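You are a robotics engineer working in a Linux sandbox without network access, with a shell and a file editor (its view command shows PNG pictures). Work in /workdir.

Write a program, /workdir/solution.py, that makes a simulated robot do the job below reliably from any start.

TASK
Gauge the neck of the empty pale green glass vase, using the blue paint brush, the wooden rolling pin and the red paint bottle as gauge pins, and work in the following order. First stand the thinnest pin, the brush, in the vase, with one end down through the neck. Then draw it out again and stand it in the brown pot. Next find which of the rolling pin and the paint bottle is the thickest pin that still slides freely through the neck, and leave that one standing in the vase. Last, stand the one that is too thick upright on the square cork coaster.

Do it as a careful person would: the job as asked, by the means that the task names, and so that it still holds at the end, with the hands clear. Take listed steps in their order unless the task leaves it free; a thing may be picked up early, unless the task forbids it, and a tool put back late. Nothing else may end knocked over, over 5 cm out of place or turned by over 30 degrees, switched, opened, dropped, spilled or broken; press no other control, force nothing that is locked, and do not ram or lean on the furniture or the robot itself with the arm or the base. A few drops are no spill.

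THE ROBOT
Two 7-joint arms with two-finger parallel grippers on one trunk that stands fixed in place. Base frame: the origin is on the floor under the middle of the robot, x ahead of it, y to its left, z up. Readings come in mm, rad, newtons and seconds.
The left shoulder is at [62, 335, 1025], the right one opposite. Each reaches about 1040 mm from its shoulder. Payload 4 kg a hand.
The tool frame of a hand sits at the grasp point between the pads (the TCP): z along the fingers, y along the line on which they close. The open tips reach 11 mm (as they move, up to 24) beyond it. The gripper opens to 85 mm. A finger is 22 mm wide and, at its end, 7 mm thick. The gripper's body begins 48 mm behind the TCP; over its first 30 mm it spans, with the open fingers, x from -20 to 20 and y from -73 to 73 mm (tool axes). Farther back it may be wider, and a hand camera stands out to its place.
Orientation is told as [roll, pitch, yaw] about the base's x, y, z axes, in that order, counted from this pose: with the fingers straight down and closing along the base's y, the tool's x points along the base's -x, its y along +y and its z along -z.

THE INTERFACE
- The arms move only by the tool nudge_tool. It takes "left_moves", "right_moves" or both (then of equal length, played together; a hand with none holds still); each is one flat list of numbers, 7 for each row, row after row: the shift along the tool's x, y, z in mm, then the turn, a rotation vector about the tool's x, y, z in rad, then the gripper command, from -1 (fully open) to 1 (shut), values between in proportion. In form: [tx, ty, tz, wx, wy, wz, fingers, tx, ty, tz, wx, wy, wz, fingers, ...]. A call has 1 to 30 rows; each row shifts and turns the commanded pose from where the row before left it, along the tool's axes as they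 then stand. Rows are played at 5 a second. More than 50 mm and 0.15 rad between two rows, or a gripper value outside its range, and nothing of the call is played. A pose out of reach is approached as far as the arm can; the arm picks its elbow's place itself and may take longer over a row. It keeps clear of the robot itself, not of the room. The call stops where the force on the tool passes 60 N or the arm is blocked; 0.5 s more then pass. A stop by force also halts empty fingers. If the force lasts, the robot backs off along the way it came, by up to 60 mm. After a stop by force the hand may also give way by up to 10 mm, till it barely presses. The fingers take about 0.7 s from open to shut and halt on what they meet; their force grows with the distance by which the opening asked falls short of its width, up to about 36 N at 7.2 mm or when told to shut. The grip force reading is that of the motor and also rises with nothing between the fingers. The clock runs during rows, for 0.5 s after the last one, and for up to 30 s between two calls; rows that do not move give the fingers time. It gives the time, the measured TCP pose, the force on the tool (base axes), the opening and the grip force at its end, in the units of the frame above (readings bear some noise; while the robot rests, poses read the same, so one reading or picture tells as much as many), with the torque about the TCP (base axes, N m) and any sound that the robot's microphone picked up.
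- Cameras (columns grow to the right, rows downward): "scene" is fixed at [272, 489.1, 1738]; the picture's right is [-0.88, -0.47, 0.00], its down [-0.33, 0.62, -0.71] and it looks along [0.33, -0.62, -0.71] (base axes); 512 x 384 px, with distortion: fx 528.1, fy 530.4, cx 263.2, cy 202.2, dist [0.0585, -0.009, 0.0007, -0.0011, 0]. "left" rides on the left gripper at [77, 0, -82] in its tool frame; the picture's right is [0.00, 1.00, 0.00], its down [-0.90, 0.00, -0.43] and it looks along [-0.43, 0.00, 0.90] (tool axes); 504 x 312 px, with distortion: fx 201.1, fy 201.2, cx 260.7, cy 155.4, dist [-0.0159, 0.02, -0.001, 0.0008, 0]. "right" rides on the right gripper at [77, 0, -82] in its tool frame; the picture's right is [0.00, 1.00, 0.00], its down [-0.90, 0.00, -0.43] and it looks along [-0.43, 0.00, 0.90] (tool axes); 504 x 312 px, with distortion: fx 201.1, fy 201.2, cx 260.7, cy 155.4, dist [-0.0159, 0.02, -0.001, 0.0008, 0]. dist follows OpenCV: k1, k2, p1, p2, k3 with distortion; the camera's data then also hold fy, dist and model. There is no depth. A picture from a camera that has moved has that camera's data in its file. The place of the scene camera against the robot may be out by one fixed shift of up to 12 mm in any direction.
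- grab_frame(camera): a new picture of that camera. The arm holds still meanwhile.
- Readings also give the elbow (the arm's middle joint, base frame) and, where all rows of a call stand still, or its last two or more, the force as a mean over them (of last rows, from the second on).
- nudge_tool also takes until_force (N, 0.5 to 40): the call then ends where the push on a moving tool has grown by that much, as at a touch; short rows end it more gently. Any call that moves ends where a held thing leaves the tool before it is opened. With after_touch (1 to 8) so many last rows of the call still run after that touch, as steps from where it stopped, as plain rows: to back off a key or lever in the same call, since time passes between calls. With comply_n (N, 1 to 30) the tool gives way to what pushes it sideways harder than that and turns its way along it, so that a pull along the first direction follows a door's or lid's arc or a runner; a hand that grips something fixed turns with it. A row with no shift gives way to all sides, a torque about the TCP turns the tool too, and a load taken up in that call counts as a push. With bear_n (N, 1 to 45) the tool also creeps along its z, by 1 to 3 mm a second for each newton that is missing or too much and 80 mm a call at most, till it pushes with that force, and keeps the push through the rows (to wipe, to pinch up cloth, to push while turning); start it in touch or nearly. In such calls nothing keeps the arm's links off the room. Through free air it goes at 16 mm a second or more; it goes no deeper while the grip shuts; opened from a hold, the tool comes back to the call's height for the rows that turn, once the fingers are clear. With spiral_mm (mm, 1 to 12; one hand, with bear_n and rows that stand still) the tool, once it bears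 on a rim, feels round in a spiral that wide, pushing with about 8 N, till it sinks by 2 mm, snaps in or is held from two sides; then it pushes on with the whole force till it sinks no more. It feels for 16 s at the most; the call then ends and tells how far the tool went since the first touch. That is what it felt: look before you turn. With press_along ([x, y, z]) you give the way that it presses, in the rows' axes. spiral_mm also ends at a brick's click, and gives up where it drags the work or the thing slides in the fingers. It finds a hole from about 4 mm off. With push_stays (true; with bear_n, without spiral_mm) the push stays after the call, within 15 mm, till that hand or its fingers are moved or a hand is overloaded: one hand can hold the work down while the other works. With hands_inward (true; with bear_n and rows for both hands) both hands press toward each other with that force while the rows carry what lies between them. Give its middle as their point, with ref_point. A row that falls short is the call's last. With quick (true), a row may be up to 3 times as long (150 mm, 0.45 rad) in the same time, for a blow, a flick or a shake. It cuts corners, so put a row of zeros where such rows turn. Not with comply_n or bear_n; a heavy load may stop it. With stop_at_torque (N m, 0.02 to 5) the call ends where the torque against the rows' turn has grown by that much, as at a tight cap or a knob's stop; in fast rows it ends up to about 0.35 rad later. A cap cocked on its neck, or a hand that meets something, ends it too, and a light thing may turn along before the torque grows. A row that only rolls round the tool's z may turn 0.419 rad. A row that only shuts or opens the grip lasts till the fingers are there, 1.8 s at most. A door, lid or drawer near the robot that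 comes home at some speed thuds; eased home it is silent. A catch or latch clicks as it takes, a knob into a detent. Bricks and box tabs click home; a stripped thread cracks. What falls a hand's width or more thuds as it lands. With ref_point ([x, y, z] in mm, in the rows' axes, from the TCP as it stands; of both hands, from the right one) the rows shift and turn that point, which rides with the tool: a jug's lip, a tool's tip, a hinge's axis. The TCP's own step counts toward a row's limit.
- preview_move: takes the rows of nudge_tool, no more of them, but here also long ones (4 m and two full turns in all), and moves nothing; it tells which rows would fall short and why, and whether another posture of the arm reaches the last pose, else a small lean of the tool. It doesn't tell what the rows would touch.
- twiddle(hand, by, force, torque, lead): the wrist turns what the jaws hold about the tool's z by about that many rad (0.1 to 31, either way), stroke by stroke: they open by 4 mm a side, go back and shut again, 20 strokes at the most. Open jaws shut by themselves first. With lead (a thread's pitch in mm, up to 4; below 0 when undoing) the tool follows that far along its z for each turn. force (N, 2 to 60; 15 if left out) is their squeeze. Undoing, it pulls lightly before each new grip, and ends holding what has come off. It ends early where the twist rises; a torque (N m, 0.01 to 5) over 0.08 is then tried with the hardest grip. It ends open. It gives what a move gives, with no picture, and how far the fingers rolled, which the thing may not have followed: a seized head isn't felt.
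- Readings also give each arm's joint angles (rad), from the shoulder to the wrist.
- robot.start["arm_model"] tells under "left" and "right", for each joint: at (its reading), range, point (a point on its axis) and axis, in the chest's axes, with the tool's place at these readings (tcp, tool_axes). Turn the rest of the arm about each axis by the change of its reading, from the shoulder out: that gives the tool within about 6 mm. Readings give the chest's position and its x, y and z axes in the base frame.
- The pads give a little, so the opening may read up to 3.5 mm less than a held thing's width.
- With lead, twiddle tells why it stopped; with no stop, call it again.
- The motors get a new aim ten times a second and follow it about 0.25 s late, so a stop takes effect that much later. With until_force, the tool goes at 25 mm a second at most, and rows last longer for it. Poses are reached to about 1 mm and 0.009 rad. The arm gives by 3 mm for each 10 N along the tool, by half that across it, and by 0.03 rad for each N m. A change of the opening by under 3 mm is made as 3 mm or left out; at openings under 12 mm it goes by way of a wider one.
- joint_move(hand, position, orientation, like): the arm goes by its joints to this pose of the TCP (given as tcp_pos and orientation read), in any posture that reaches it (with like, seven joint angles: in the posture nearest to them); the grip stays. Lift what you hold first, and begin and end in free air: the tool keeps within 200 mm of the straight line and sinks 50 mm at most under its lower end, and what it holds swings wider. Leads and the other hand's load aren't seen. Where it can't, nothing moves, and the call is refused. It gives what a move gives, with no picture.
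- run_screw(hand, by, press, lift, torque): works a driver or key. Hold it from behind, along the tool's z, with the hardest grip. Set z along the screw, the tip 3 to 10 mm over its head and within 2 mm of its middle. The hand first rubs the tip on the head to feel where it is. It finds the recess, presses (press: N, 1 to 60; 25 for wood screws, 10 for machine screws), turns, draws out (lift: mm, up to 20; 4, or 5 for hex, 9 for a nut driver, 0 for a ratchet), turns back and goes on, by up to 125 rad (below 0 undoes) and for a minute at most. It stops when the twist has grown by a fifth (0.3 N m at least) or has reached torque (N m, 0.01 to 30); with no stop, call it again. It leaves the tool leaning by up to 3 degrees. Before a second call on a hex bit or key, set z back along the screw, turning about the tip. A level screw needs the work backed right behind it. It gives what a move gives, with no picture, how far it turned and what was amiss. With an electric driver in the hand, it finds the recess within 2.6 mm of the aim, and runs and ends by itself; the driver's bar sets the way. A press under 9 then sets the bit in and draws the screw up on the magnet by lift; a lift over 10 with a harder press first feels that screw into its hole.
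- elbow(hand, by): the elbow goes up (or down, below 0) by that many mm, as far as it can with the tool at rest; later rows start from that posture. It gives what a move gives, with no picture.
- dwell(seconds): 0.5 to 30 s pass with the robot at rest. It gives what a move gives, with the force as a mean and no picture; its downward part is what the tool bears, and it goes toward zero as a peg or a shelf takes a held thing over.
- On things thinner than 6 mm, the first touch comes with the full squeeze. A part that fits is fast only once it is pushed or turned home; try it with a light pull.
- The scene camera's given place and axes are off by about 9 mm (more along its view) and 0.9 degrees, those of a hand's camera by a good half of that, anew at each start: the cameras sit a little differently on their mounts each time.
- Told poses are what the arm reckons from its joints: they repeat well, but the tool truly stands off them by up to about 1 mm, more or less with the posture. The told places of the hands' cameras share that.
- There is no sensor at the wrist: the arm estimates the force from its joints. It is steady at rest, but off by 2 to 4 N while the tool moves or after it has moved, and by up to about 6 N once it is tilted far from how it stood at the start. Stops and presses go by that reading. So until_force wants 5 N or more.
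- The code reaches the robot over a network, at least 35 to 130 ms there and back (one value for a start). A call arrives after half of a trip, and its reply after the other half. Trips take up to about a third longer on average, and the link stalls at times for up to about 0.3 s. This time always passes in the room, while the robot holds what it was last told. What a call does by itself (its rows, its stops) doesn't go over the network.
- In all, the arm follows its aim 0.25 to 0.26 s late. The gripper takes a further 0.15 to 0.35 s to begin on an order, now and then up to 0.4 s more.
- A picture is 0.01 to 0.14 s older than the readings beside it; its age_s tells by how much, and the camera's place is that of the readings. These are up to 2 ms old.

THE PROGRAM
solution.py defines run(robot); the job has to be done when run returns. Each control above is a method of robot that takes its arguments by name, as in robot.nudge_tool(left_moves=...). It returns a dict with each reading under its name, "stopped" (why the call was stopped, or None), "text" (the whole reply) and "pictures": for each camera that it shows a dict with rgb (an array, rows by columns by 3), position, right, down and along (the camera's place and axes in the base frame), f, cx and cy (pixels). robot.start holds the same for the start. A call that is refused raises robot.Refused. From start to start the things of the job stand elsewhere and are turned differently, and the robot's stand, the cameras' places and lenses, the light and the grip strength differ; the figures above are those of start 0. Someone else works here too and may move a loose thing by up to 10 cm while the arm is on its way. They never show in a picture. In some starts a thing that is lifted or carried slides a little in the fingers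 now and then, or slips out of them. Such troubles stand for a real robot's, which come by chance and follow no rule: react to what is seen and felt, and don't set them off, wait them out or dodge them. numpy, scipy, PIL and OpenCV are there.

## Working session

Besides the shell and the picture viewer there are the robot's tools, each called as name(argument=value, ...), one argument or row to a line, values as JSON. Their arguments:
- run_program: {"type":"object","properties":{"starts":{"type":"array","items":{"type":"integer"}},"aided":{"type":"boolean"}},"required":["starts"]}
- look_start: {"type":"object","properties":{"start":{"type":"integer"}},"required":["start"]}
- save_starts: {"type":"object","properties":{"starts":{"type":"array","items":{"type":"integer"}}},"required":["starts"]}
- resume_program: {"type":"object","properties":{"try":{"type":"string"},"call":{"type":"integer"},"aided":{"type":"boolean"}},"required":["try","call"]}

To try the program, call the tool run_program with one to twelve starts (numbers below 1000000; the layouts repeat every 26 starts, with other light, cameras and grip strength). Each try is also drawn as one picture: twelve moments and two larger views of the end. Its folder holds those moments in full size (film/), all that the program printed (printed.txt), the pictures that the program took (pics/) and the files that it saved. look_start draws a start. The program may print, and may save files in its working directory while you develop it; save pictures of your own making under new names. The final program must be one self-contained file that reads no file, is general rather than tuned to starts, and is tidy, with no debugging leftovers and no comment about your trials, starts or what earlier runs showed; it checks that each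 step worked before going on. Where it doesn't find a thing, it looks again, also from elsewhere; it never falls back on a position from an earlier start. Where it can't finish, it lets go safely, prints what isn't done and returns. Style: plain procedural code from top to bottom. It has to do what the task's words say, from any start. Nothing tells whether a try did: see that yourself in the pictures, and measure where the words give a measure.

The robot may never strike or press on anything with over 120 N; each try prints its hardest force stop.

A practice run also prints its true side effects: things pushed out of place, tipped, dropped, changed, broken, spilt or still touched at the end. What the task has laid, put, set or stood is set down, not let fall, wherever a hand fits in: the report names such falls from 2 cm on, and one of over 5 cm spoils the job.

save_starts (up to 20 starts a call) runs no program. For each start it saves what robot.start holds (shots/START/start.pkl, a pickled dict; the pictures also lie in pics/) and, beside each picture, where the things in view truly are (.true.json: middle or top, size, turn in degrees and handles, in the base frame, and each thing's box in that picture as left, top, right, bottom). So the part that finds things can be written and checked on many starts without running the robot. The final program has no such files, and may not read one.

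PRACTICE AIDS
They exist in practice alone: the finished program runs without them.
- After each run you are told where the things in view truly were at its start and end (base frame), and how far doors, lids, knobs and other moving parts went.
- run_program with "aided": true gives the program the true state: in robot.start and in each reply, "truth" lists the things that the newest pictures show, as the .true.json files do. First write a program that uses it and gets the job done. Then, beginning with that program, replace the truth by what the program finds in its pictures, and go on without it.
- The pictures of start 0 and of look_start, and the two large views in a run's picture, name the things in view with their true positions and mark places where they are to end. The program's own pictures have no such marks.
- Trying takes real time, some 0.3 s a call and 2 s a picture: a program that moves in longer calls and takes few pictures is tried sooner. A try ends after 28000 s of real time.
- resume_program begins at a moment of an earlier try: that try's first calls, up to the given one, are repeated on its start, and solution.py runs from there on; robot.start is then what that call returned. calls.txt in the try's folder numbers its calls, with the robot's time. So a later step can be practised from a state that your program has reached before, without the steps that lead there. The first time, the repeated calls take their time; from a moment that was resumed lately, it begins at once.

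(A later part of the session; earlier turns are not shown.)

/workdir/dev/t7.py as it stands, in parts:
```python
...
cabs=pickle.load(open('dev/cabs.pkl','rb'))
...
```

```bash
cd /workdir; cat runs/009_start[0135]/trace.txt | grep LOOK | cut -c1-260 | awk -F'|' '{print $1"|"$2"|"$4"|"$5"|"$6}' | sed 's/LOOK //; s/#[0-9]* [0-9.]*s//' | head -130
```

```text
0  pot [-1,0,-1] s0.91 d0.3 | vas [-1,1,-1] s0.99 d0.3 | bot [-1,0,-1] s0.85 d0.4 t0/0 | rol [0,1,-1] s0.99 d0.4 t90/0 | bru [-1,0,0] s0.90 d0.5 t90/0
1  pot [-1,0,-1] s0.92 d0.3 | vas [-1,1,-1] s0.99 d0.3 | bot [-1,0,-1] s0.85 d0.4 t0/0 | rol [0,1,-1] s0.99 d0.4 t90/0 | bru [-1,0,0] s0.89 d0.5 t90/0
2  pot [-2,0,-1] s0.79 d0.3 | vas [-1,1,-1] s0.81 d0.3 | bot [-2,1,-1] s0.65 d1.6 t0/0 | rol [0,0,-1] s0.96 d0.4 t90/0 | bru [-2,-1,0] s0.96 d0.4 t90/0
3  pot [-2,0,-1] s0.81 d0.4 | vas [-1,1,-1] s0.98 d0.4 | bot [-1,0,-1] s0.87 d1.0 t0/0 | rol [0,1,-1] s0.67 d1.0 t90/0 | bru [-2,-1,0] s0.91 d0.5 t90/0
4  pot [-2,0,-1] s0.96 d0.4 | vas [-1,0,-1] s0.97 d0.3 | bot [-1,0,-1] s0.90 d0.8 t0/0 | rol [0,1,-1] s0.89 d0.8 t90/0 | bru* [0,-2,1] s0.79 d0.4 t2/92
5  pot [-2,0,-1] s0.96 d0.4 | vas [-1,1,-1] s0.96 d0.3 | bot [-1,0,-1] s0.89 d0.8 t0/0 | rol [0,0,-1] s0.86 d0.8 t90/0 | bru* [0,0,1] s0.80 d0.5 t0/90
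6  pot [-2,0,-1] s0.95 d0.4 | vas [-1,0,-1] s0.89 d0.3 | bot [-1,0,-1] s0.82 d1.4 t0/0 | rol [-1,-1,-1] s0.94 d1.2 t90/0 | bru [0,0,0] s0.83 d0.6 t21/93
7  pot [-2,0,-1] s0.95 d0.4 | vas [-1,1,-1] s0.89 d0.3 | bot [-1,0,-1] s0.82 d1.4 t0/0 | rol [-1,-1,-1] s0.94 d1.2 t90/0 | bru [0,0,0] s0.82 d0.6 t21/93
8  pot [-2,0,-1] s0.90 d0.5 | vas [-1,0,-1] s0.83 d0.2 | bot [-1,0,-1] s0.87 d1.0 t0/0 | rol [-1,0,-1] s0.80 d0.7 t90/0 | bru [-1,-1,0] s0.90 d0.5 t21/93
9  pot [-2,-1,-1] s0.91 d0.6 | vas [-1,0,-1] s0.83 d0.2 | bot [-1,0,-1] s0.87 d1.0 t0/0 | rol [-1,0,-1] s1.00 d0.7 t90/0 | bru [-1,0,0] s0.82 d0.5 t21/93
10  pot [-2,0,-1] s0.95 d0.4 | vas [-1,1,-1] s0.94 d0.2 | bot [-1,0,-1] s0.88 d0.8 t0/0 | rol [0,1,-1] s1.00 d0.5 t90/0 | bru* [-1,-1,-2] s0.90 d0.7 t1/91
11  pot [-2,0,-1] s0.85 d0.4 | vas [-1,1,-1] s0.94 d0.2 | bot [-1,-1,-1] s0.76 d0.5 t0/0 | rol [-1,0,-1] s0.97 d0.4 t90/0 | bru [0,-1,1] s0.89 d0.7 t37/73
12  pot [-2,0,-1] s0.84 d0.4 | vas [-1,1,-1] s0.95 d0.2 | bot [-1,0,-1] s0.76 d0.5 t0/0 | rol [-1,0,-1] s0.97 d0.4 t90/0 | bru [0,-1,1] s0.89 d0.8 t37/73
13  pot [-1,0,-1] s0.82 d0.4 | vas [-1,0,-1] s0.45 d0.8 | bot [-1,0,-1] s0.65 d0.4 t0/0 | rol [-1,1,-1] s0.96 d0.4 t90/0 | bru [-1,-1,0] s0.92 d2.4 t37/73
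14  pot [-1,0,-1] s0.82 d0.4 | vas [-1,1,-1] s0.45 d0.7 | bot [-2,-1,-1] s0.51 d0.7 t0/0 | rol [0,1,-1] s0.98 d0.6 t90/0 | bru [-1,-1,-1] s0.92 d2.4 t37/73
15  pot [-2,0,-1] s0.85 d0.5 | vas [0,0,-1] s0.92 d0.4 | bot* [0,0,-1] s0.47 d0.8 t1/0 | rol [-1,1,-1] s1.00 d0.5 t90/0 | bru [0,-2,-1] s0.93 d4.7 t35/73
16  pot [-2,0,-1] s0.93 d0.5 | vas [-1,1,-1] s0.96 d0.3 | bot* [-1,0,1] s0.62 d2.3 t1/1 | rol [0,1,-1] s0.90 d0.6 t90/0 | bru [1,-2,-1] s0.94 d4.7 t35/73
17  pot [-2,0,-1] s0.92 d0.5 | vas [-1,1,-1] s0.96 d0.3 | bot [-2,0,2] s0.68 d0.6 t0/0 | rol [0,1,-1] s0.90 d0.6 t90/0 | bru [1,-2,-1] s0.91 d6.0 t35/73
18  pot [-2,0,-1] s0.93 d0.5 | vas [-1,1,-1] s0.96 d0.3 | bot [-2,0,2] s0.67 d0.6 t0/0 | rol [-1,1,-1] s0.90 d0.6 t90/0 | bru [1,-2,0] s0.91 d6.0 t35/73
19  pot [-1,0,-1] s0.76 d0.4 | vas [-1,1,-1] s0.82 d0.4 | bot [-1,-1,-1] s0.87 d0.3 t0/0 | rol [0,0,-1] s0.95 d0.4 t90/0 | bru [0,-2,-1] s0.89 d3.1 t36/73
20  pot [-2,0,-1] s0.82 d0.4 | vas [-1,1,-1] s1.00 d0.4 | bot [-1,-1,-1] s0.84 d0.3 t0/0 | rol [-1,0,-1] s0.89 d0.3 t90/0 | bru [0,-2,-1] s0.84 d3.3 t36/73
21  pot [-2,0,-1] s0.92 d0.6 | vas [-1,1,-1] s0.96 d0.3 | bot [-1,-1,-1] s0.82 d0.6 t0/0 | rol* [0,0,0] s0.96 d0.2 t180/90 | bru [0,-2,-2] s0.76 d4.6 t36/73
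22  pot [-2,0,-1] s0.88 d0.5 | vas [0,0,-1] s0.94 d0.3 | bot [-1,-1,-1] s0.86 d0.5 t0/0 | rol [0,0,-1] s0.77 d0.5 t179/90 | bru [1,-3,-3] s0.90 d2.7 t36/73
23  pot [-2,0,-1] s0.88 d0.5 | vas [0,1,-1] s0.95 d0.3 | bot [-1,-1,-1] s0.86 d0.5 t0/0 | rol [0,0,-1] s0.78 d0.5 t179/90 | bru [1,-3,-3] s0.90 d2.7 t36/73
24  pot [-2,0,-1] s0.88 d0.5 | vas [0,1,-1] s0.94 d0.3 | bot [-1,-1,-1] s0.86 d0.5 t0/0 | rol [0,0,-1] s0.78 d0.5 t179/90 | bru [1,-4,-3] s0.90 d2.7 t36/73
25  pot [-2,0,-1] s0.74 d0.4 | vas UNSEEN [-1,0,-1] s0.10 d4.3 | bot [0,-1,-1] s0.76 d0.3 t0/0 | rol [2,1,-1] s0.77 d7.2 t179/90 | bru [-2,0,0] s0.83 d2.1 t38/73
26  pot [-2,0,-1] s0.73 d0.4 | vas UNSEEN [-1,0,-1] s0.10 d4.4 | bot [-1,-1,-1] s0.74 d0.3 t0/0 | rol [2,1,-2] s0.76 d7.2 t179/90 | bru [-2,0,0] s0.80 d2.1 t38/73
27  pot [-2,0,-1] s0.86 d0.7 | vas UNSEEN [0,1,-1] s0.00 d30.0 | bot* [-1,0,-1] s0.82 d0.9 t0/0 | rol UNSEEN [3,1,-2] s0.40 d7.9 t179/90 | bru [-1,0,0] s0.91 d5.5 t37/73
28  pot [-2,0,-1] s0.83 d0.7 | vas UNSEEN [0,1,-1] s0.00 d30.0 | bot [0,0,-1] s0.74 d0.4 t0/0 | rol [3,1,-2] s0.42 d8.0 t179/90 | bru [-1,0,0] s0.93 d5.4 t37/73
0  pot [-1,0,1] s0.97 d0.3 | vas [-1,0,1] s0.94 d0.3 | bot [-3,0,1] s0.82 d0.4 t0/0 | rol [-2,0,1] s0.91 d0.5 t90/0 | bru [-2,0,2] s0.85 d0.6 t90/0
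1  pot [-1,0,1] s0.96 d0.3 | vas [-1,0,1] s0.94 d0.3 | bot [-3,0,1] s0.82 d0.4 t0/0 | rol [-2,0,1] s0.92 d0.5 t90/0 | bru [-2,0,2] s0.85 d0.6 t90/0
2  pot [0,1,1] s0.65 d0.3 | vas [-1,-1,1] s0.90 d0.4 | bot [-2,0,1] s0.89 d0.5 t0/0 | rol [-2,0,1] s0.97 d0.3 t90/0 | bru [-2,-1,2] s0.96 d0.4 t90/0
3  pot [0,0,1] s0.67 d0.3 | vas [-1,0,1] s0.91 d0.4 | bot [-3,-1,1] s0.80 d0.7 t0/0 | rol [-1,-1,1] s0.82 d0.5 t90/121 | bru [-2,0,2] s0.93 d0.4 t90/0
4  pot [-1,0,1] s0.83 d0.4 | vas [-2,0,1] s0.96 d0.3 | bot [-3,-1,1] s0.82 d0.8 t0/0 | rol [-2,-2,1] s0.94 d0.8 t90/121 | bru* [-1,-1,2] s0.80 d0.6 t0/90
5  pot [-1,0,1] s0.81 d0.4 | vas [-1,0,1] s0.80 d0.3 | bot [-2,0,1] s0.85 d0.9 t0/0 | rol [-2,-2,1] s0.94 d0.8 t90/121 | bru [-1,0,3] s0.59 d0.6 t21/88
6  pot [-1,0,1] s0.80 d0.4 | vas [-1,0,1] s0.79 d0.3 | bot [-2,0,1] s0.83 d0.9 t0/0 | rol [-2,-2,1] s0.94 d0.8 t90/121 | bru [-1,0,3] s0.59 d0.6 t21/88
7  pot [-1,0,1] s0.69 d0.4 | vas [-2,0,1] s0.78 d0.3 | bot [-3,-1,1] s0.80 d0.9 t0/0 | rol [-2,-3,1] s0.95 d0.7 t90/121 | bru [-1,0,2] s0.56 d0.6 t21/88
8  pot [-2,0,1] s0.65 d0.5 | vas [-2,-1,1] s0.81 d0.2 | bot [-3,-1,1] s0.78 d0.9 t0/0 | rol [-2,-2,1] s0.92 d1.0 t90/121 | bru [0,0,1] s0.48 d0.7 t21/88
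9  pot [-1,-1,1] s0.81 d0.4 | vas [-1,-1,1] s0.95 d0.3 | bot [-3,-1,1] s0.80 d0.9 t0/0 | rol [-2,-2,1] s0.91 d0.8 t90/121 | bru* [0,-1,1] s0.80 d0.4 t1/90
10  pot [-1,0,1] s0.76 d0.3 | vas [-1,-1,1] s0.89 d0.3 | bot [-3,-2,1] s0.82 d0.8 t0/0 | rol [-3,-3,1] s0.96 d0.7 t90/121 | bru [-1,0,3] s0.82 d0.8 t39/78
11  pot [-1,0,1] s0.75 d0.3 | vas [-1,-1,1] s0.85 d0.3 | bot [-3,-2,1] s0.82 d0.8 t0/0 | rol [-3,-3,1] s0.96 d0.8 t90/121 | bru [-1,0,3] s0.81 d0.8 t39/78
12  pot [-1,0,1] s0.78 d0.6 | vas UNSEEN [-2,-1,1] s0.07 d7.1 | bot [-2,1,1] s0.69 d0.4 t0/0 | rol [-1,1,1] s0.94 d0.6 t90/121 | bru [0,1,2] s0.84 d6.2 t40/78
13  pot [-1,0,1] s0.78 d0.6 | vas UNSEEN [-2,-1,1] s0.12 d2.8 | bot [-2,1,1] s0.60 d0.6 t0/0 | rol [-1,0,1] s0.97 d0.7 t90/121 | bru [0,1,2] s0.79 d6.2 t40/78
14  pot [-1,1,1] s0.95 d1.0 | vas [-1,0,1] s0.94 d0.3 | bot* [-2,0,2] s0.54 d0.9 t1/0 | rol [-2,-2,1] s0.77 d1.0 t90/121 | bru [1,2,1] s0.97 d7.4 t39/78
15  pot [-1,0,1] s0.86 d0.4 | vas [-1,1,1] s0.98 d0.3 | bot* [-2,2,5] s0.65 d1.0 t1/1 | rol [-2,-2,1] s0.95 d1.0 t90/121 | bru [-1,0,1] s0.81 d1.9 t39/78
16  pot [-1,0,1] s0.87 d0.4 | vas [-1,0,1] s0.98 d0.2 | bot [-2,1,1] s0.75 d0.5 t0/0 | rol [-1,2,1] s0.91 d0.4 t90/121 | bru [-1,0,2] s0.79 d1.9 t39/78
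17  pot [-1,0,1] s0.87 d0.4 | vas [-1,1,1] s0.98 d0.2 | bot [-2,1,1] s0.74 d0.6 t0/0 | rol [-1,2,1] s0.91 d0.4 t90/121 | bru [-1,0,2] s0.79 d1.9 t39/78
18  pot [-1,0,1] s0.89 d0.4 | vas [-1,0,1] s0.96 d0.2 | bot [-2,-1,1] s0.72 d0.6 t0/0 | rol [-2,-2,1] s0.97 d0.7 t90/121 | bru [0,0,2] s0.69 d3.0 t40/78
19  pot [0,0,1] s0.87 d0.4 | vas [-1,0,1] s0.99 d0.3 | bot [-3,-2,1] s0.71 d0.3 t0/0 | rol [-2,-4,1] s0.87 d1.2 t90/121 | bru [0,1,2] s0.69 d2.9 t41/78
20  pot [-1,0,1] s0.97 d0.6 | vas [-1,0,1] s0.96 d0.3 | bot [-3,-1,1] s0.81 d0.9 t0/0 | rol* [-2,0,2] s0.90 d0.4 t179/90 | bru [2,2,1] s0.87 d6.9 t39/78
21  pot [-1,0,1] s0.96 d0.5 | vas [-1,0,1] s0.90 d0.3 | bot [-3,-1,1] s0.81 d0.9 t0/0 | rol [-2,-1,2] s0.68 d0.7 t180/90 | bru UNSEEN [2,2,1] s0.00 d10.0 t39/78
22  pot [-1,0,1] s0.96 d0.5 | vas [-1,-1,1] s0.92 d0.3 | bot [-3,-1,1] s0.82 d0.9 t0/0 | rol [-2,-1,2] s0.69 d0.7 t180/90 | bru UNSEEN [2,2,1] s0.00 d10.0 t39/78
23  pot [-1,0,1] s0.79 d0.6 | vas [0,0,1] s0.91 d0.4 | bot [-3,0,1] s0.72 d0.5 t0/0 | rol [1,4,3] s0.78 d1.9 t178/90 | bru [1,1,2] s0.74 d6.1 t41/78
24  pot [-1,0,1] s0.80 d0.6 | vas [0,0,1] s0.95 d0.4 | bot [-3,1,1] s0.72 d0.5 t0/0 | rol [1,4,4] s0.77 d1.9 t178/90 | bru [1,1,3] s0.72 d6.1 t41/78
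25  pot [-1,0,1] s0.84 d0.6 | vas [-1,0,1] s0.97 d0.5 | bot [-2,0,1] s0.65 d0.5 t0/0 | rol [-7,-7,2] s0.90 d2.7 t4/90 | bru [-49,-48,-91] s1.00 d3.5 t90/78
26  pot [-1,0,1] s0.85 d0.6 | vas [-2,-1,1] s0.97 d0.5 | bot [-2,0,1] s0.65 d0.5 t0/0 | rol [-7,-8,1] s0.90 d2.7 t4/90 | bru [-46,-47,-91] s1.00 d3.6 t90/78
27  pot [-1,0,1] s0.84 d0.5 | vas [-1,1,1] s0.95 d0.3 | bot [-2,0,1] s0.69 d0.5 t0/0 | rol [-2,0,1] s0.71 d0.5 t0/90 | bru [-2,0,1] s0.79 d1.9 t39/78
28  pot [-1,0,1] s0.86 d0.5 | vas [-1,0,1] s0.97 d0.3 | bot [-2,0,1] s0.69 d0.5 t0/0 | rol [-1,-1,1] s0.71 d0.5 t0/90 | bru [-2,0,2] s0.77 d1.9 t39/78
29  pot [-1,0,1] s0.84 d0.5 | vas [-1,0,1] s0.97 d0.3 | bot [-2,0,1] s0.71 d0.5 t0/0 | rol [-1,-1,1] s0.70 d0.5 t0/90 | bru [-2,0,2] s0.78 d1.9 t39/78
30  pot [-1,0,1] s0.86 d0.5 | vas [-1,0,1] s0.97 d0.3 | bot [-2,-2,1] s0.66 d0.3 t0/0 | rol [-1,-1,1] s0.69 d0.6 t0/90 | bru [-2,0,2] s0.77 d1.9 t39/78
31  pot [-1,0,1] s0.85 d0.5 | vas [-1,0,1] s0.97 d0.2 | bot [-2,0,1] s0.69 d0.6 t0/0 | rol [-1,-1,1] s0.69 d0.5 t0/90 | bru [-1,0,2] s0.78 d1.9 t39/78
32  pot [-1,0,1] s0.84 d0.5 | vas [-1,0,1] s0.97 d0.2 | bot [-2,2,1] s0.72 d0.7 t0/0 | rol [-1,-1,1] s0.72 d0.6 t0/90 | bru [-1,0,2] s0.79 d1.9 t39/78
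33  pot [-1,0,1] s0.86 d0.5 | vas [-1,0,1] s0.97 d0.3 | bot [-3,2,1] s0.58 d0.4 t0/0 | rol [-1,-1,1] s0.69 d0.6 t0/90 | bru [-2,0,2] s0.79 d1.9 t39/78
34  pot UNSEEN [-1,0,1] s0.00 d30.0 | vas [-2,0,1] s0.45 d0.7 | bot* [-2,0,-1] s0.59 d0.9 t1/0 | rol UNSEEN [-1,-1,1] s0.00 d11.9 t0/90 | bru UNSEEN [-2,0,2] s0.05 d9.2 t39/78
35  pot UNSEEN ? s0.00 d30.0 | vas [-2,0,1] s0.45 d0.8 | bot* [-2,1,5] s0.61 d1.6 t0/1 | rol UNSEEN [-2,-1,1] s0.03 d11.6 t1/90 | bru UNSEEN [-2,0,2] s0.05 d9.2 t39/78
36  pot UNSEEN ? s0.00 d30.0 | vas [-1,0,1] s0.45 d0.7 | bot [-2,1,-3] s0.68 d0.4 t0/0 | rol UNSEEN [-1,-1,1] s0.00 d11.9 t0/90 | bru UNSEEN [-2,0,2] s0.07 d8.9 t39/78
0  pot [0,-1,-1] s0.90 d0.3 | vas [0,-1,-1] s0.86 d0.3 | bot [0,-2,-1] s0.88 d0.5 t0/0 | rol [0,-1,-1] s0.94 d0.5 t90/0 | bru [-1,-2,0] s0.91 d0.6 t90/30
1  pot [0,-1,-1] s0.90 d0.3 | vas [1,-1,-1] s0.87 d0.3 | bot [0,-2,-1] s0.88 d0.5 t0/0 | rol [0,-1,-1] s0.94 d0.5 t90/0 | bru [-1,-2,0] s0.91 d0.6 t90/30
2  pot [0,0,-1] s0.66 d0.4 | vas [0,-2,-1] s0.86 d0.4 | bot [0,-2,-1] s0.82 d0.6 t0/0 | rol [1,-1,-1] s0.87 d0.3 t90/0 | bru [-1,-2,0] s0.93 d0.4 t90/30
3  pot [0,0,-1] s0.68 d0.4 | vas [1,-1,-1] s0.79 d0.5 | bot [1,-2,-1] s0.76 d0.6 t0/0 | rol [1,-1,-1] s0.91 d0.3 t90/0 | bru [-1,-2,0] s0.89 d0.3 t90/30
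4  pot [0,-1,-1] s0.83 d0.3 | vas [0,-1,-1] s0.92 d0.3 | bot [0,-2,-1] s0.86 d0.7 t0/0 | rol [1,-1,-1] s0.89 d0.8 t90/0 | bru* [0,-1,-2] s0.88 d0.5 t180/90
5  pot [0,-1,-1] s0.79 d0.3 | vas [0,-1,-1] s0.81 d0.2 | bot [0,-2,-1] s0.80 d0.8 t0/0 | rol [0,-2,-1] s0.90 d0.6 t90/0 | bru [-1,-1,-1] s0.77 d0.5 t163/73
6  pot [0,-1,-1] s0.81 d0.3 | vas [0,-1,-1] s0.80 d0.2 | bot [0,-2,-1] s0.81 d0.9 t0/0 | rol [0,-2,-1] s0.89 d0.6 t90/0 | bru [-1,-1,-1] s0.71 d0.5 t163/73
7  pot [0,-1,-1] s0.86 d0.3 | vas [0,-1,-1] s0.76 d0.3 | bot [0,-2,-1] s0.84 d0.8 t0/0 | rol [0,-1,-1] s0.86 d0.7 t90/0 | bru [-1,-2,-2] s0.76 d0.4 t163/73
8  pot [0,-1,-1] s0.81 d0.3 | vas [1,-1,-1] s0.84 d0.4 | bot [-1,-2,-1] s0.77 d0.8 t0/0 | rol [0,-1,-1] s0.87 d0.6 t90/0 | bru [-1,-1,-2] s0.56 d0.6 t163/73
9  pot [0,-1,-1] s0.89 d0.3 | vas [0,-1,-1] s0.81 d0.3 | bot [-1,-2,-1] s0.61 d0.8 t0/0 | rol [0,0,-1] s0.94 d0.7 t90/0 | bru* [0,-1,-1] s0.80 d0.5 t180/90
10  pot [0,-1,-1] s0.80 d0.3 | vas [0,-2,-1] s0.77 d0.3 | bot [-1,-2,-1] s0.76 d0.7 t0/0 | rol [0,-2,-1] s0.95 d0.5 t90/0 | bru [0,-2,-1] s0.96 d0.7 t144/59
11  pot [0,-1,-1] s0.80 d0.3 | vas [1,-1,-1] s0.78 d0.3 | bot [-1,-2,-1] s0.77 d0.7 t0/0 | rol [0,-2,-1] s0.95 d0.5 t90/0 | bru [0,-3,-1] s0.97 d0.7 t144/59
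12  pot [0,-1,-1] s0.81 d0.5 | vas UNSEEN [1,-1,-1] s0.00 d30.0 | bot [-1,-1,-1] s0.72 d0.4 t0/0 | rol [0,0,-1] s0.93 d0.5 t90/0 | bru [1,-2,-2] s1.00 d6.2 t143/59
13  pot [0,-1,-1] s0.82 d0.5 | vas UNSEEN [1,-1,-1] s0.00 d30.0 | bot [-1,-1,-1] s0.66 d0.4 t0/0 | rol [0,1,-1] s0.98 d0.6 t90/0 | bru [1,-2,-2] s0.99 d6.2 t143/59
14  pot [0,-1,-1] s0.72 d0.3 | vas [0,-1,-1] s0.89 d0.3 | bot* [0,-2,0] s0.55 d0.8 t0/0 | rol [0,-1,-1] s0.84 d0.7 t90/0 | bru [2,-2,0] s0.97 d2.5 t143/59
15  pot [0,-1,-1] s0.85 d0.4 | vas [0,-1,-1] s0.95 d0.3 | bot* [-1,-3,1] s0.77 d0.9 t1/0 | rol [0,-1,-1] s0.89 d0.6 t90/0 | bru [2,-2,0] s1.00 d6.2 t143/59
16  pot [0,-1,-1] s0.86 d0.4 | vas [0,-1,-1] s0.96 d0.3 | bot [-1,-2,-1] s0.74 d0.4 t0/0 | rol [0,-1,-1] s0.88 d0.6 t90/0 | bru [3,-2,0] s1.00 d6.2 t142/59
17  pot [0,-1,-1] s0.86 d0.4 | vas [0,-1,-1] s0.96 d0.3 | bot [-1,-2,-1] s0.74 d0.4 t0/0 | rol [0,-1,-1] s0.88 d0.6 t90/0 | bru [3,-3,0] s1.00 d6.2 t142/59
18  pot [0,0,-1] s0.82 d0.4 | vas [1,-2,-1] s0.83 d0.3 | bot [0,-3,-1] s0.86 d0.4 t0/0 | rol [0,-2,-1] s0.95 d0.4 t90/0 | bru [8,-2,11] s1.00 d5.3 t154/59
19  pot [0,0,-1] s0.81 d0.4 | vas [1,-2,-1] s0.90 d0.4 | bot [0,-3,-1] s0.88 d0.4 t0/0 | rol [0,-2,-1] s0.93 d0.4 t90/0 | bru [8,-2,11] s1.00 d8.0 t154/59
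20  pot [0,0,-1] s0.82 d0.4 | vas [1,-1,-1] s0.88 d0.3 | bot [0,-3,-1] s0.86 d0.5 t0/0 | rol [0,-2,-1] s0.95 d0.4 t90/0 | bru [9,-2,11] s1.00 d8.1 t153/59
21  pot [0,0,-1] s0.81 d0.4 | vas [1,-1,-1] s0.85 d0.4 | bot [0,-3,-1] s0.84 d0.4 t0/0 | rol [0,0,-1] s0.90 d0.7 t90/0 | bru [9,-2,12] s1.00 d8.0 t153/59
22  pot [0,-1,-1] s0.87 d0.4 | vas [0,-1,-1] s0.96 d0.4 | bot [0,-2,-1] s0.82 d0.9 t0/0 | rol* [0,-1,1] s0.93 d0.4 t178/92 | bru [2,-3,-3] s0.94 d1.5 t143/59
23  pot [0,-1,-1] s0.86 d0.4 | vas [0,-1,-1] s1.00 d0.4 | bot [0,-3,-1] s0.84 d0.8 t0/0 | rol* [1,0,0] s0.95 d0.4 t180/90 | bru [2,-4,-3] s0.94 d1.3 t143/59
24  pot [0,0,-1] s0.84 d0.5 | vas [0,0,-1] s0.84 d0.3 | bot [0,-3,-1] s0.80 d0.9 t0/0 | rol [0,-1,0] s0.81 d0.4 t180/90 | bru [2,-4,-3] s0.94 d1.4 t143/59
25  pot [0,0,-1] s0.84 d0.5 | vas [0,-1,-1] s0.87 d0.3 | bot [0,-2,-1] s0.83 d0.8 t0/0 | rol [0,-1,0] s0.80 d0.5 t180/90 | bru [2,-4,-4] s0.94 d1.4 t143/59
26  pot UNSEEN [0,0,-1] s0.00 d30.0 | vas [1,-2,-1] s0.97 d0.6 | bot [-1,-1,-1] s0.55 d0.7 t0/0 | rol [-12,13,-10] s0.93 d2.9 t19/90 | bru UNSEEN [2,-4,-4] s0.00 d9.6 t143/59
27  pot UNSEEN ? s0.00 d30.0 | vas [0,-1,-1] s0.95 d0.6 | bot [-1,-1,-1] s0.57 d0.7 t0/0 | rol [-11,11,-9] s0.94 d2.9 t20/90 | bru UNSEEN ? s0.00 d9.6 t143/None
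28  pot [0,-1,-1] s0.76 d0.5 | vas [1,-2,-1] s0.85 d0.5 | bot [-2,-1,-1] s0.72 d0.5 t0/0 | rol [-2,1,-4] s0.76 d2.9 t10/90 | bru [2,-4,-4] s0.96 d6.2 t142/59
29  pot UNSEEN [0,-1,-1] s0.00 d30.0 | vas [0,-2,-1] s0.98 d0.5 | bot [-1,-1,-1] s0.50 d0.6 t0/0 | rol [2,-4,-4] s0.87 d2.9 t7/90 | bru UNSEEN [2,-4,-4] s0.00 d9.6 t142/59
30  pot UNSEEN [0,-1,-1] s0.00 d30.0 | vas [1,-3,-1] s0.98 d0.5 | bot [0,-1,-1] s0.59 d0.5 t0/0 | rol [4,-7,-3] s0.91 d3.6 t6/90 | bru UNSEEN [2,-4,-4] s0.00 d9.6 t142/59
31  pot [0,-1,-1] s0.83 d0.5 | vas [0,-1,-1] s0.87 d0.3 | bot* [-1,-1,0] s0.73 d1.8 t0/0 | rol [1,-2,0] s0.68 d0.7 t1/90 | bru UNSEEN [3,-4,-3] s0.35 d9.5 t142/59
32  pot [0,0,-1] s0.82 d0.5 | vas [0,-1,-1] s0.85 d0.3 | bot* [-1,0,0] s0.70 d1.9 t0/0 | rol [1,-2,0] s0.71 d0.6 t1/90 | bru UNSEEN [2,-5,-3] s0.30 d9.5 t142/59
33  pot [0,-1,-1] s0.83 d0.5 | vas [0,-1,-1] s0.81 d0.3 | bot [-2,0,1] s0.84 d0.5 t0/0 | rol [1,-2,0] s0.69 d0.6 t1/90 | bru UNSEEN [3,-5,-3] s0.33 d9.5 t142/59
0  pot [0,-1,0] s0.90 d0.3 | vas [0,0,0] s0.92 d0.3 | bot [1,0,0] s0.77 d0.4 t0/0 | rol [1,1,0] s0.97 d0.4 t90/0 | bru [0,0,0] s0.86 d0.5 t90/0
1  pot [0,-1,0] s0.90 d0.3 | vas [0,0,0] s0.91 d0.3 | bot [1,0,0] s0.77 d0.4 t0/0 | rol [1,1,0] s0.97 d0.4 t90/0 | bru [0,0,0] s0.86 d0.5 t90/0
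2  pot [0,-1,0] s0.88 d0.3 | vas [0,0,0] s0.95 d0.3 | bot [0,-1,0] s0.80 d0.4 t0/0 | rol [0,0,0] s0.97 d0.3 t90/0 | bru [0,0,0] s0.96 d0.3 t90/0
3  pot [0,-1,0] s0.90 d0.4 | vas [0,0,0] s0.90 d0.4 | bot [0,0,0] s0.82 d0.3 t0/0 | rol [0,0,0] s0.92 d0.3 t90/0 | bru [-1,0,0] s0.99 d0.3 t90/0
4  pot [-1,-1,0] s0.95 d0.5 | vas [0,0,0] s0.95 d0.4 | bot [0,-1,0] s0.67 d0.5 t0/0 | rol [1,0,0] s0.90 d0.6 t90/0 | bru* [0,0,0] s0.90 d0.6 t180/90
5  pot [-1,-1,0] s0.93 d0.4 | vas [0,-1,0] s0.85 d0.2 | bot [0,-1,0] s0.76 d0.4 t0/0 | rol [1,1,0] s0.93 d0.4 t90/0 | bru [-1,-1,0] s0.70 d0.5 t164/82
6  pot [-1,-1,0] s0.93 d0.4 | vas [0,-1,0] s0.86 d0.2 | bot [0,-1,0] s0.76 d0.4 t0/0 | rol [1,1,0] s0.94 d0.4 t90/0 | bru [-1,-1,0] s0.69 d0.5 t164/82
7  pot [0,-1,0] s0.68 d0.3 | vas [0,-1,0] s0.87 d0.2 | bot [0,-1,0] s0.79 d0.3 t0/0 | rol [0,0,0] s0.94 d0.4 t90/0 | bru [-1,-1,1] s0.85 d0.4 t164/82
8  pot [0,-1,0] s0.62 d0.3 | vas [0,0,0] s0.96 d0.3 | bot [0,-1,0] s0.80 d0.3 t0/0 | rol [0,0,0] s0.95 d0.3 t90/0 | bru [-1,-1,1] s0.88 d0.4 t164/82
9  pot [0,-1,0] s0.91 d0.3 | vas [0,-1,0] s0.92 d0.3 | bot [0,-1,0] s0.80 d0.4 t0/0 | rol [1,0,0] s0.96 d0.3 t90/0 | bru* [0,-1,1] s0.83 d0.6 t180/90
10  pot [0,-1,0] s0.89 d0.2 | vas [0,0,0] s0.91 d0.2 | bot [1,-1,0] s0.77 d0.4 t0/0 | rol [0,0,0] s0.97 d0.4 t90/0 | bru [-1,0,0] s0.98 d0.7 t143/58
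11  pot [0,-1,0] s0.86 d0.3 | vas [0,0,0] s0.91 d0.2 | bot [1,0,0] s0.78 d0.4 t0/0 | rol [0,0,0] s0.97 d0.4 t90/0 | bru [-1,0,0] s0.97 d0.7 t143/58
12  pot [1,0,0] s0.71 d0.5 | vas [0,0,0] s0.90 d0.2 | bot [0,-1,0] s0.68 d0.3 t0/0 | rol [1,0,0] s0.91 d0.4 t90/0 | bru [-1,-1,0] s0.96 d1.5 t143/58
13  pot [0,-1,0] s0.74 d0.8 | vas [0,0,0] s0.91 d0.2 | bot [-1,0,0] s0.65 d0.4 t0/0 | rol [1,0,0] s0.93 d0.4 t90/0 | bru [-1,0,0] s0.97 d1.5 t142/58
14  pot [0,-1,0] s0.68 d0.3 | vas [0,0,0] s0.88 d0.3 | bot* [0,0,1] s0.56 d0.7 t0/0 | rol [1,0,0] s0.94 d0.4 t90/0 | bru [-1,-1,0] s0.93 d2.2 t140/58
15  pot [1,-1,0] s0.64 d0.7 | vas [0,0,0] s0.87 d0.2 | bot* [0,0,0] s0.63 d0.8 t0/0 | rol [1,0,0] s0.95 d0.4 t90/0 | bru [-1,2,0] s0.99 d2.9 t140/58
16  pot [1,-1,0] s0.69 d0.6 | vas [0,-1,0] s0.83 d0.2 | bot [0,-1,0] s0.68 d0.3 t0/0 | rol [0,0,0] s0.91 d0.4 t90/0 | bru [-1,2,0] s0.97 d2.9 t140/58
17  pot [1,-1,0] s0.67 d0.5 | vas [0,0,0] s0.83 d0.2 | bot [0,-1,0] s0.67 d0.3 t0/0 | rol [0,0,0] s0.91 d0.4 t90/0 | bru [-1,2,-1] s0.97 d2.9 t140/58
18  pot [0,0,0] s0.65 d0.6 | vas [0,-1,0] s0.83 d0.2 | bot [0,0,0] s0.68 d0.5 t0/0 | rol [1,0,0] s0.97 d0.3 t90/0 | bru [-1,3,-1] s0.85 d2.9 t141/58
19  pot [0,-1,0] s0.70 d0.7 | vas [0,0,0] s0.91 d0.2 | bot [0,-1,0] s0.78 d1.0 t0/0 | rol [1,0,0] s0.87 d0.4 t90/0 | bru [-2,3,-1] s0.83 d7.6 t140/58
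20  pot [0,-1,0] s0.72 d0.4 | vas [0,-1,0] s0.99 d0.3 | bot [0,-1,0] s0.82 d0.6 t0/0 | rol* [1,0,2] s0.89 d0.3 t179/90 | bru [-1,-1,1] s0.97 d1.4 t143/58
21  pot [0,-1,0] s0.70 d0.4 | vas [0,-1,0] s0.87 d0.2 | bot [0,-1,0] s0.77 d0.8 t0/0 | rol [1,0,3] s0.82 d0.6 t180/90 | bru [-1,-1,1] s0.96 d1.1 t143/58
22  pot [0,-1,0] s0.69 d0.3 | vas [0,-1,0] s0.87 d0.2 | bot [0,-1,0] s0.77 d0.8 t0/0 | rol [1,0,3] s0.84 d0.6 t180/90 | bru [-1,0,1] s0.96 d1.1 t143/58
23  pot [0,0,0] s0.60 d0.7 | vas [0,0,0] s1.00 d0.4 | bot [0,0,0] s0.59 d0.4 t0/0 | rol [-3,-2,0] s0.84 d1.5 t179/90 | bru [-1,1,0] s0.99 d7.9 t143/58
24  pot [0,0,0] s0.57 d0.7 | vas [0,0,0] s0.99 d0.4 | bot [0,0,0] s0.68 d0.4 t0/0 | rol [-3,-3,-2] s0.83 d1.4 t179/90 | bru [-1,1,0] s1.00 d7.9 t143/58
25  pot [0,-1,0] s0.60 d0.8 | vas [0,0,0] s0.57 d0.7 | bot* [0,0,-1] s0.74 d0.9 t1/1 | rol [-4,-3,-1] s0.55 d7.4 t179/90 | bru [-1,1,0] s0.99 d7.8 t142/58
26  pot [0,-1,0] s0.60 d0.8 | vas [0,-1,0] s0.57 d0.7 | bot [0,0,-1] s0.80 d0.4 t0/0 | rol [-3,-3,-1] s0.65 d5.2 t179/90 | bru [-1,1,0] s0.99 d7.9 t142/58
```

```bash
cd /workdir; cat dev/t7.py; cat dev/t1.py; python - <<'E'
import pickle
c=pickle.load(open('dev/cabs.pkl','rb'));print(type(c),len(c))
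E
grep -h 'heard\|HEARD' runs/009*/trace.txt | head
```

```text
exec(open('/workdir/dev/common.py').read())
cabs=pickle.load(open('dev/cabs.pkl','rb'))
def desc(p):
    t=p.tool;return f"{p.hand[0]} c{p.cost:.1f} h{t[2,3]:.0f} dip{np.degrees(-np.arcsin(t[2,2])):.0f} {'up' if t[2,0]>0 else 'dn'} e{int(p.end[2,3]>0)} r{np.degrees(p.roll):.0f}"
for s in map(int,sys.argv[1:]):
    c=shot_cell(s);c.cabinet=cabs[s];c.bottle_spot=c.things['bottle'][:3,3];out=[];t=time.time()
    for name,place in(('brush','vase'),('brush','pot'),('bottle','vase'),('rolling pin','vase'),('bottle','coaster')):
        P=plan_pick(c,name,place)
        if not P:
            out.append('NONE');
            if name!='bottle': r,k=rest_poses(c,name,place);c.things[name]=r[k.argmin()]
            continue
        p=P[0];out.append(desc(p))
        if (name,place)!=('bottle','vase'):
            o=place_options(c,p.hand,name,place,p.tool[None]);c.things[name]=o.rests[o.costs.argmin()]@inverse(p.end)
    print(s,'%.0fs'%(time.time()-t),' | '.join(out),flush=True)
exec(open('/workdir/dev/common.py').read())
np.set_printoptions(precision=1)
for f in surveys():
    log=pickle.load(open(f,'rb'));T=log_truth(log);t=time.time()
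    cell,views,sc=do_survey(log)
    print(f[14:-8],'%.1fs'%(time.time()-t),'cab',cell.cabinet[2,3].round(1),apply(inverse(cell.cabinet),T['daisies'][None,:3,3])[0,:2],np.degrees(turn_vector(cell.cabinet[:3,:3]))[2].round(2),*[f"{n[:3]}{d[:2]}{sc[n]:.2f}" for n,d in errs(cell,T).items()])
    if 'start6' in f: mont([draw(cell,views[i],S=2) for i in(3,4,6,8,9,11)],2)
<class 'dict'> 25
     EXTRA heard thud
     TEXT heard: thud
     EXTRA heard thud, thud
     TEXT heard: thud, thud
```

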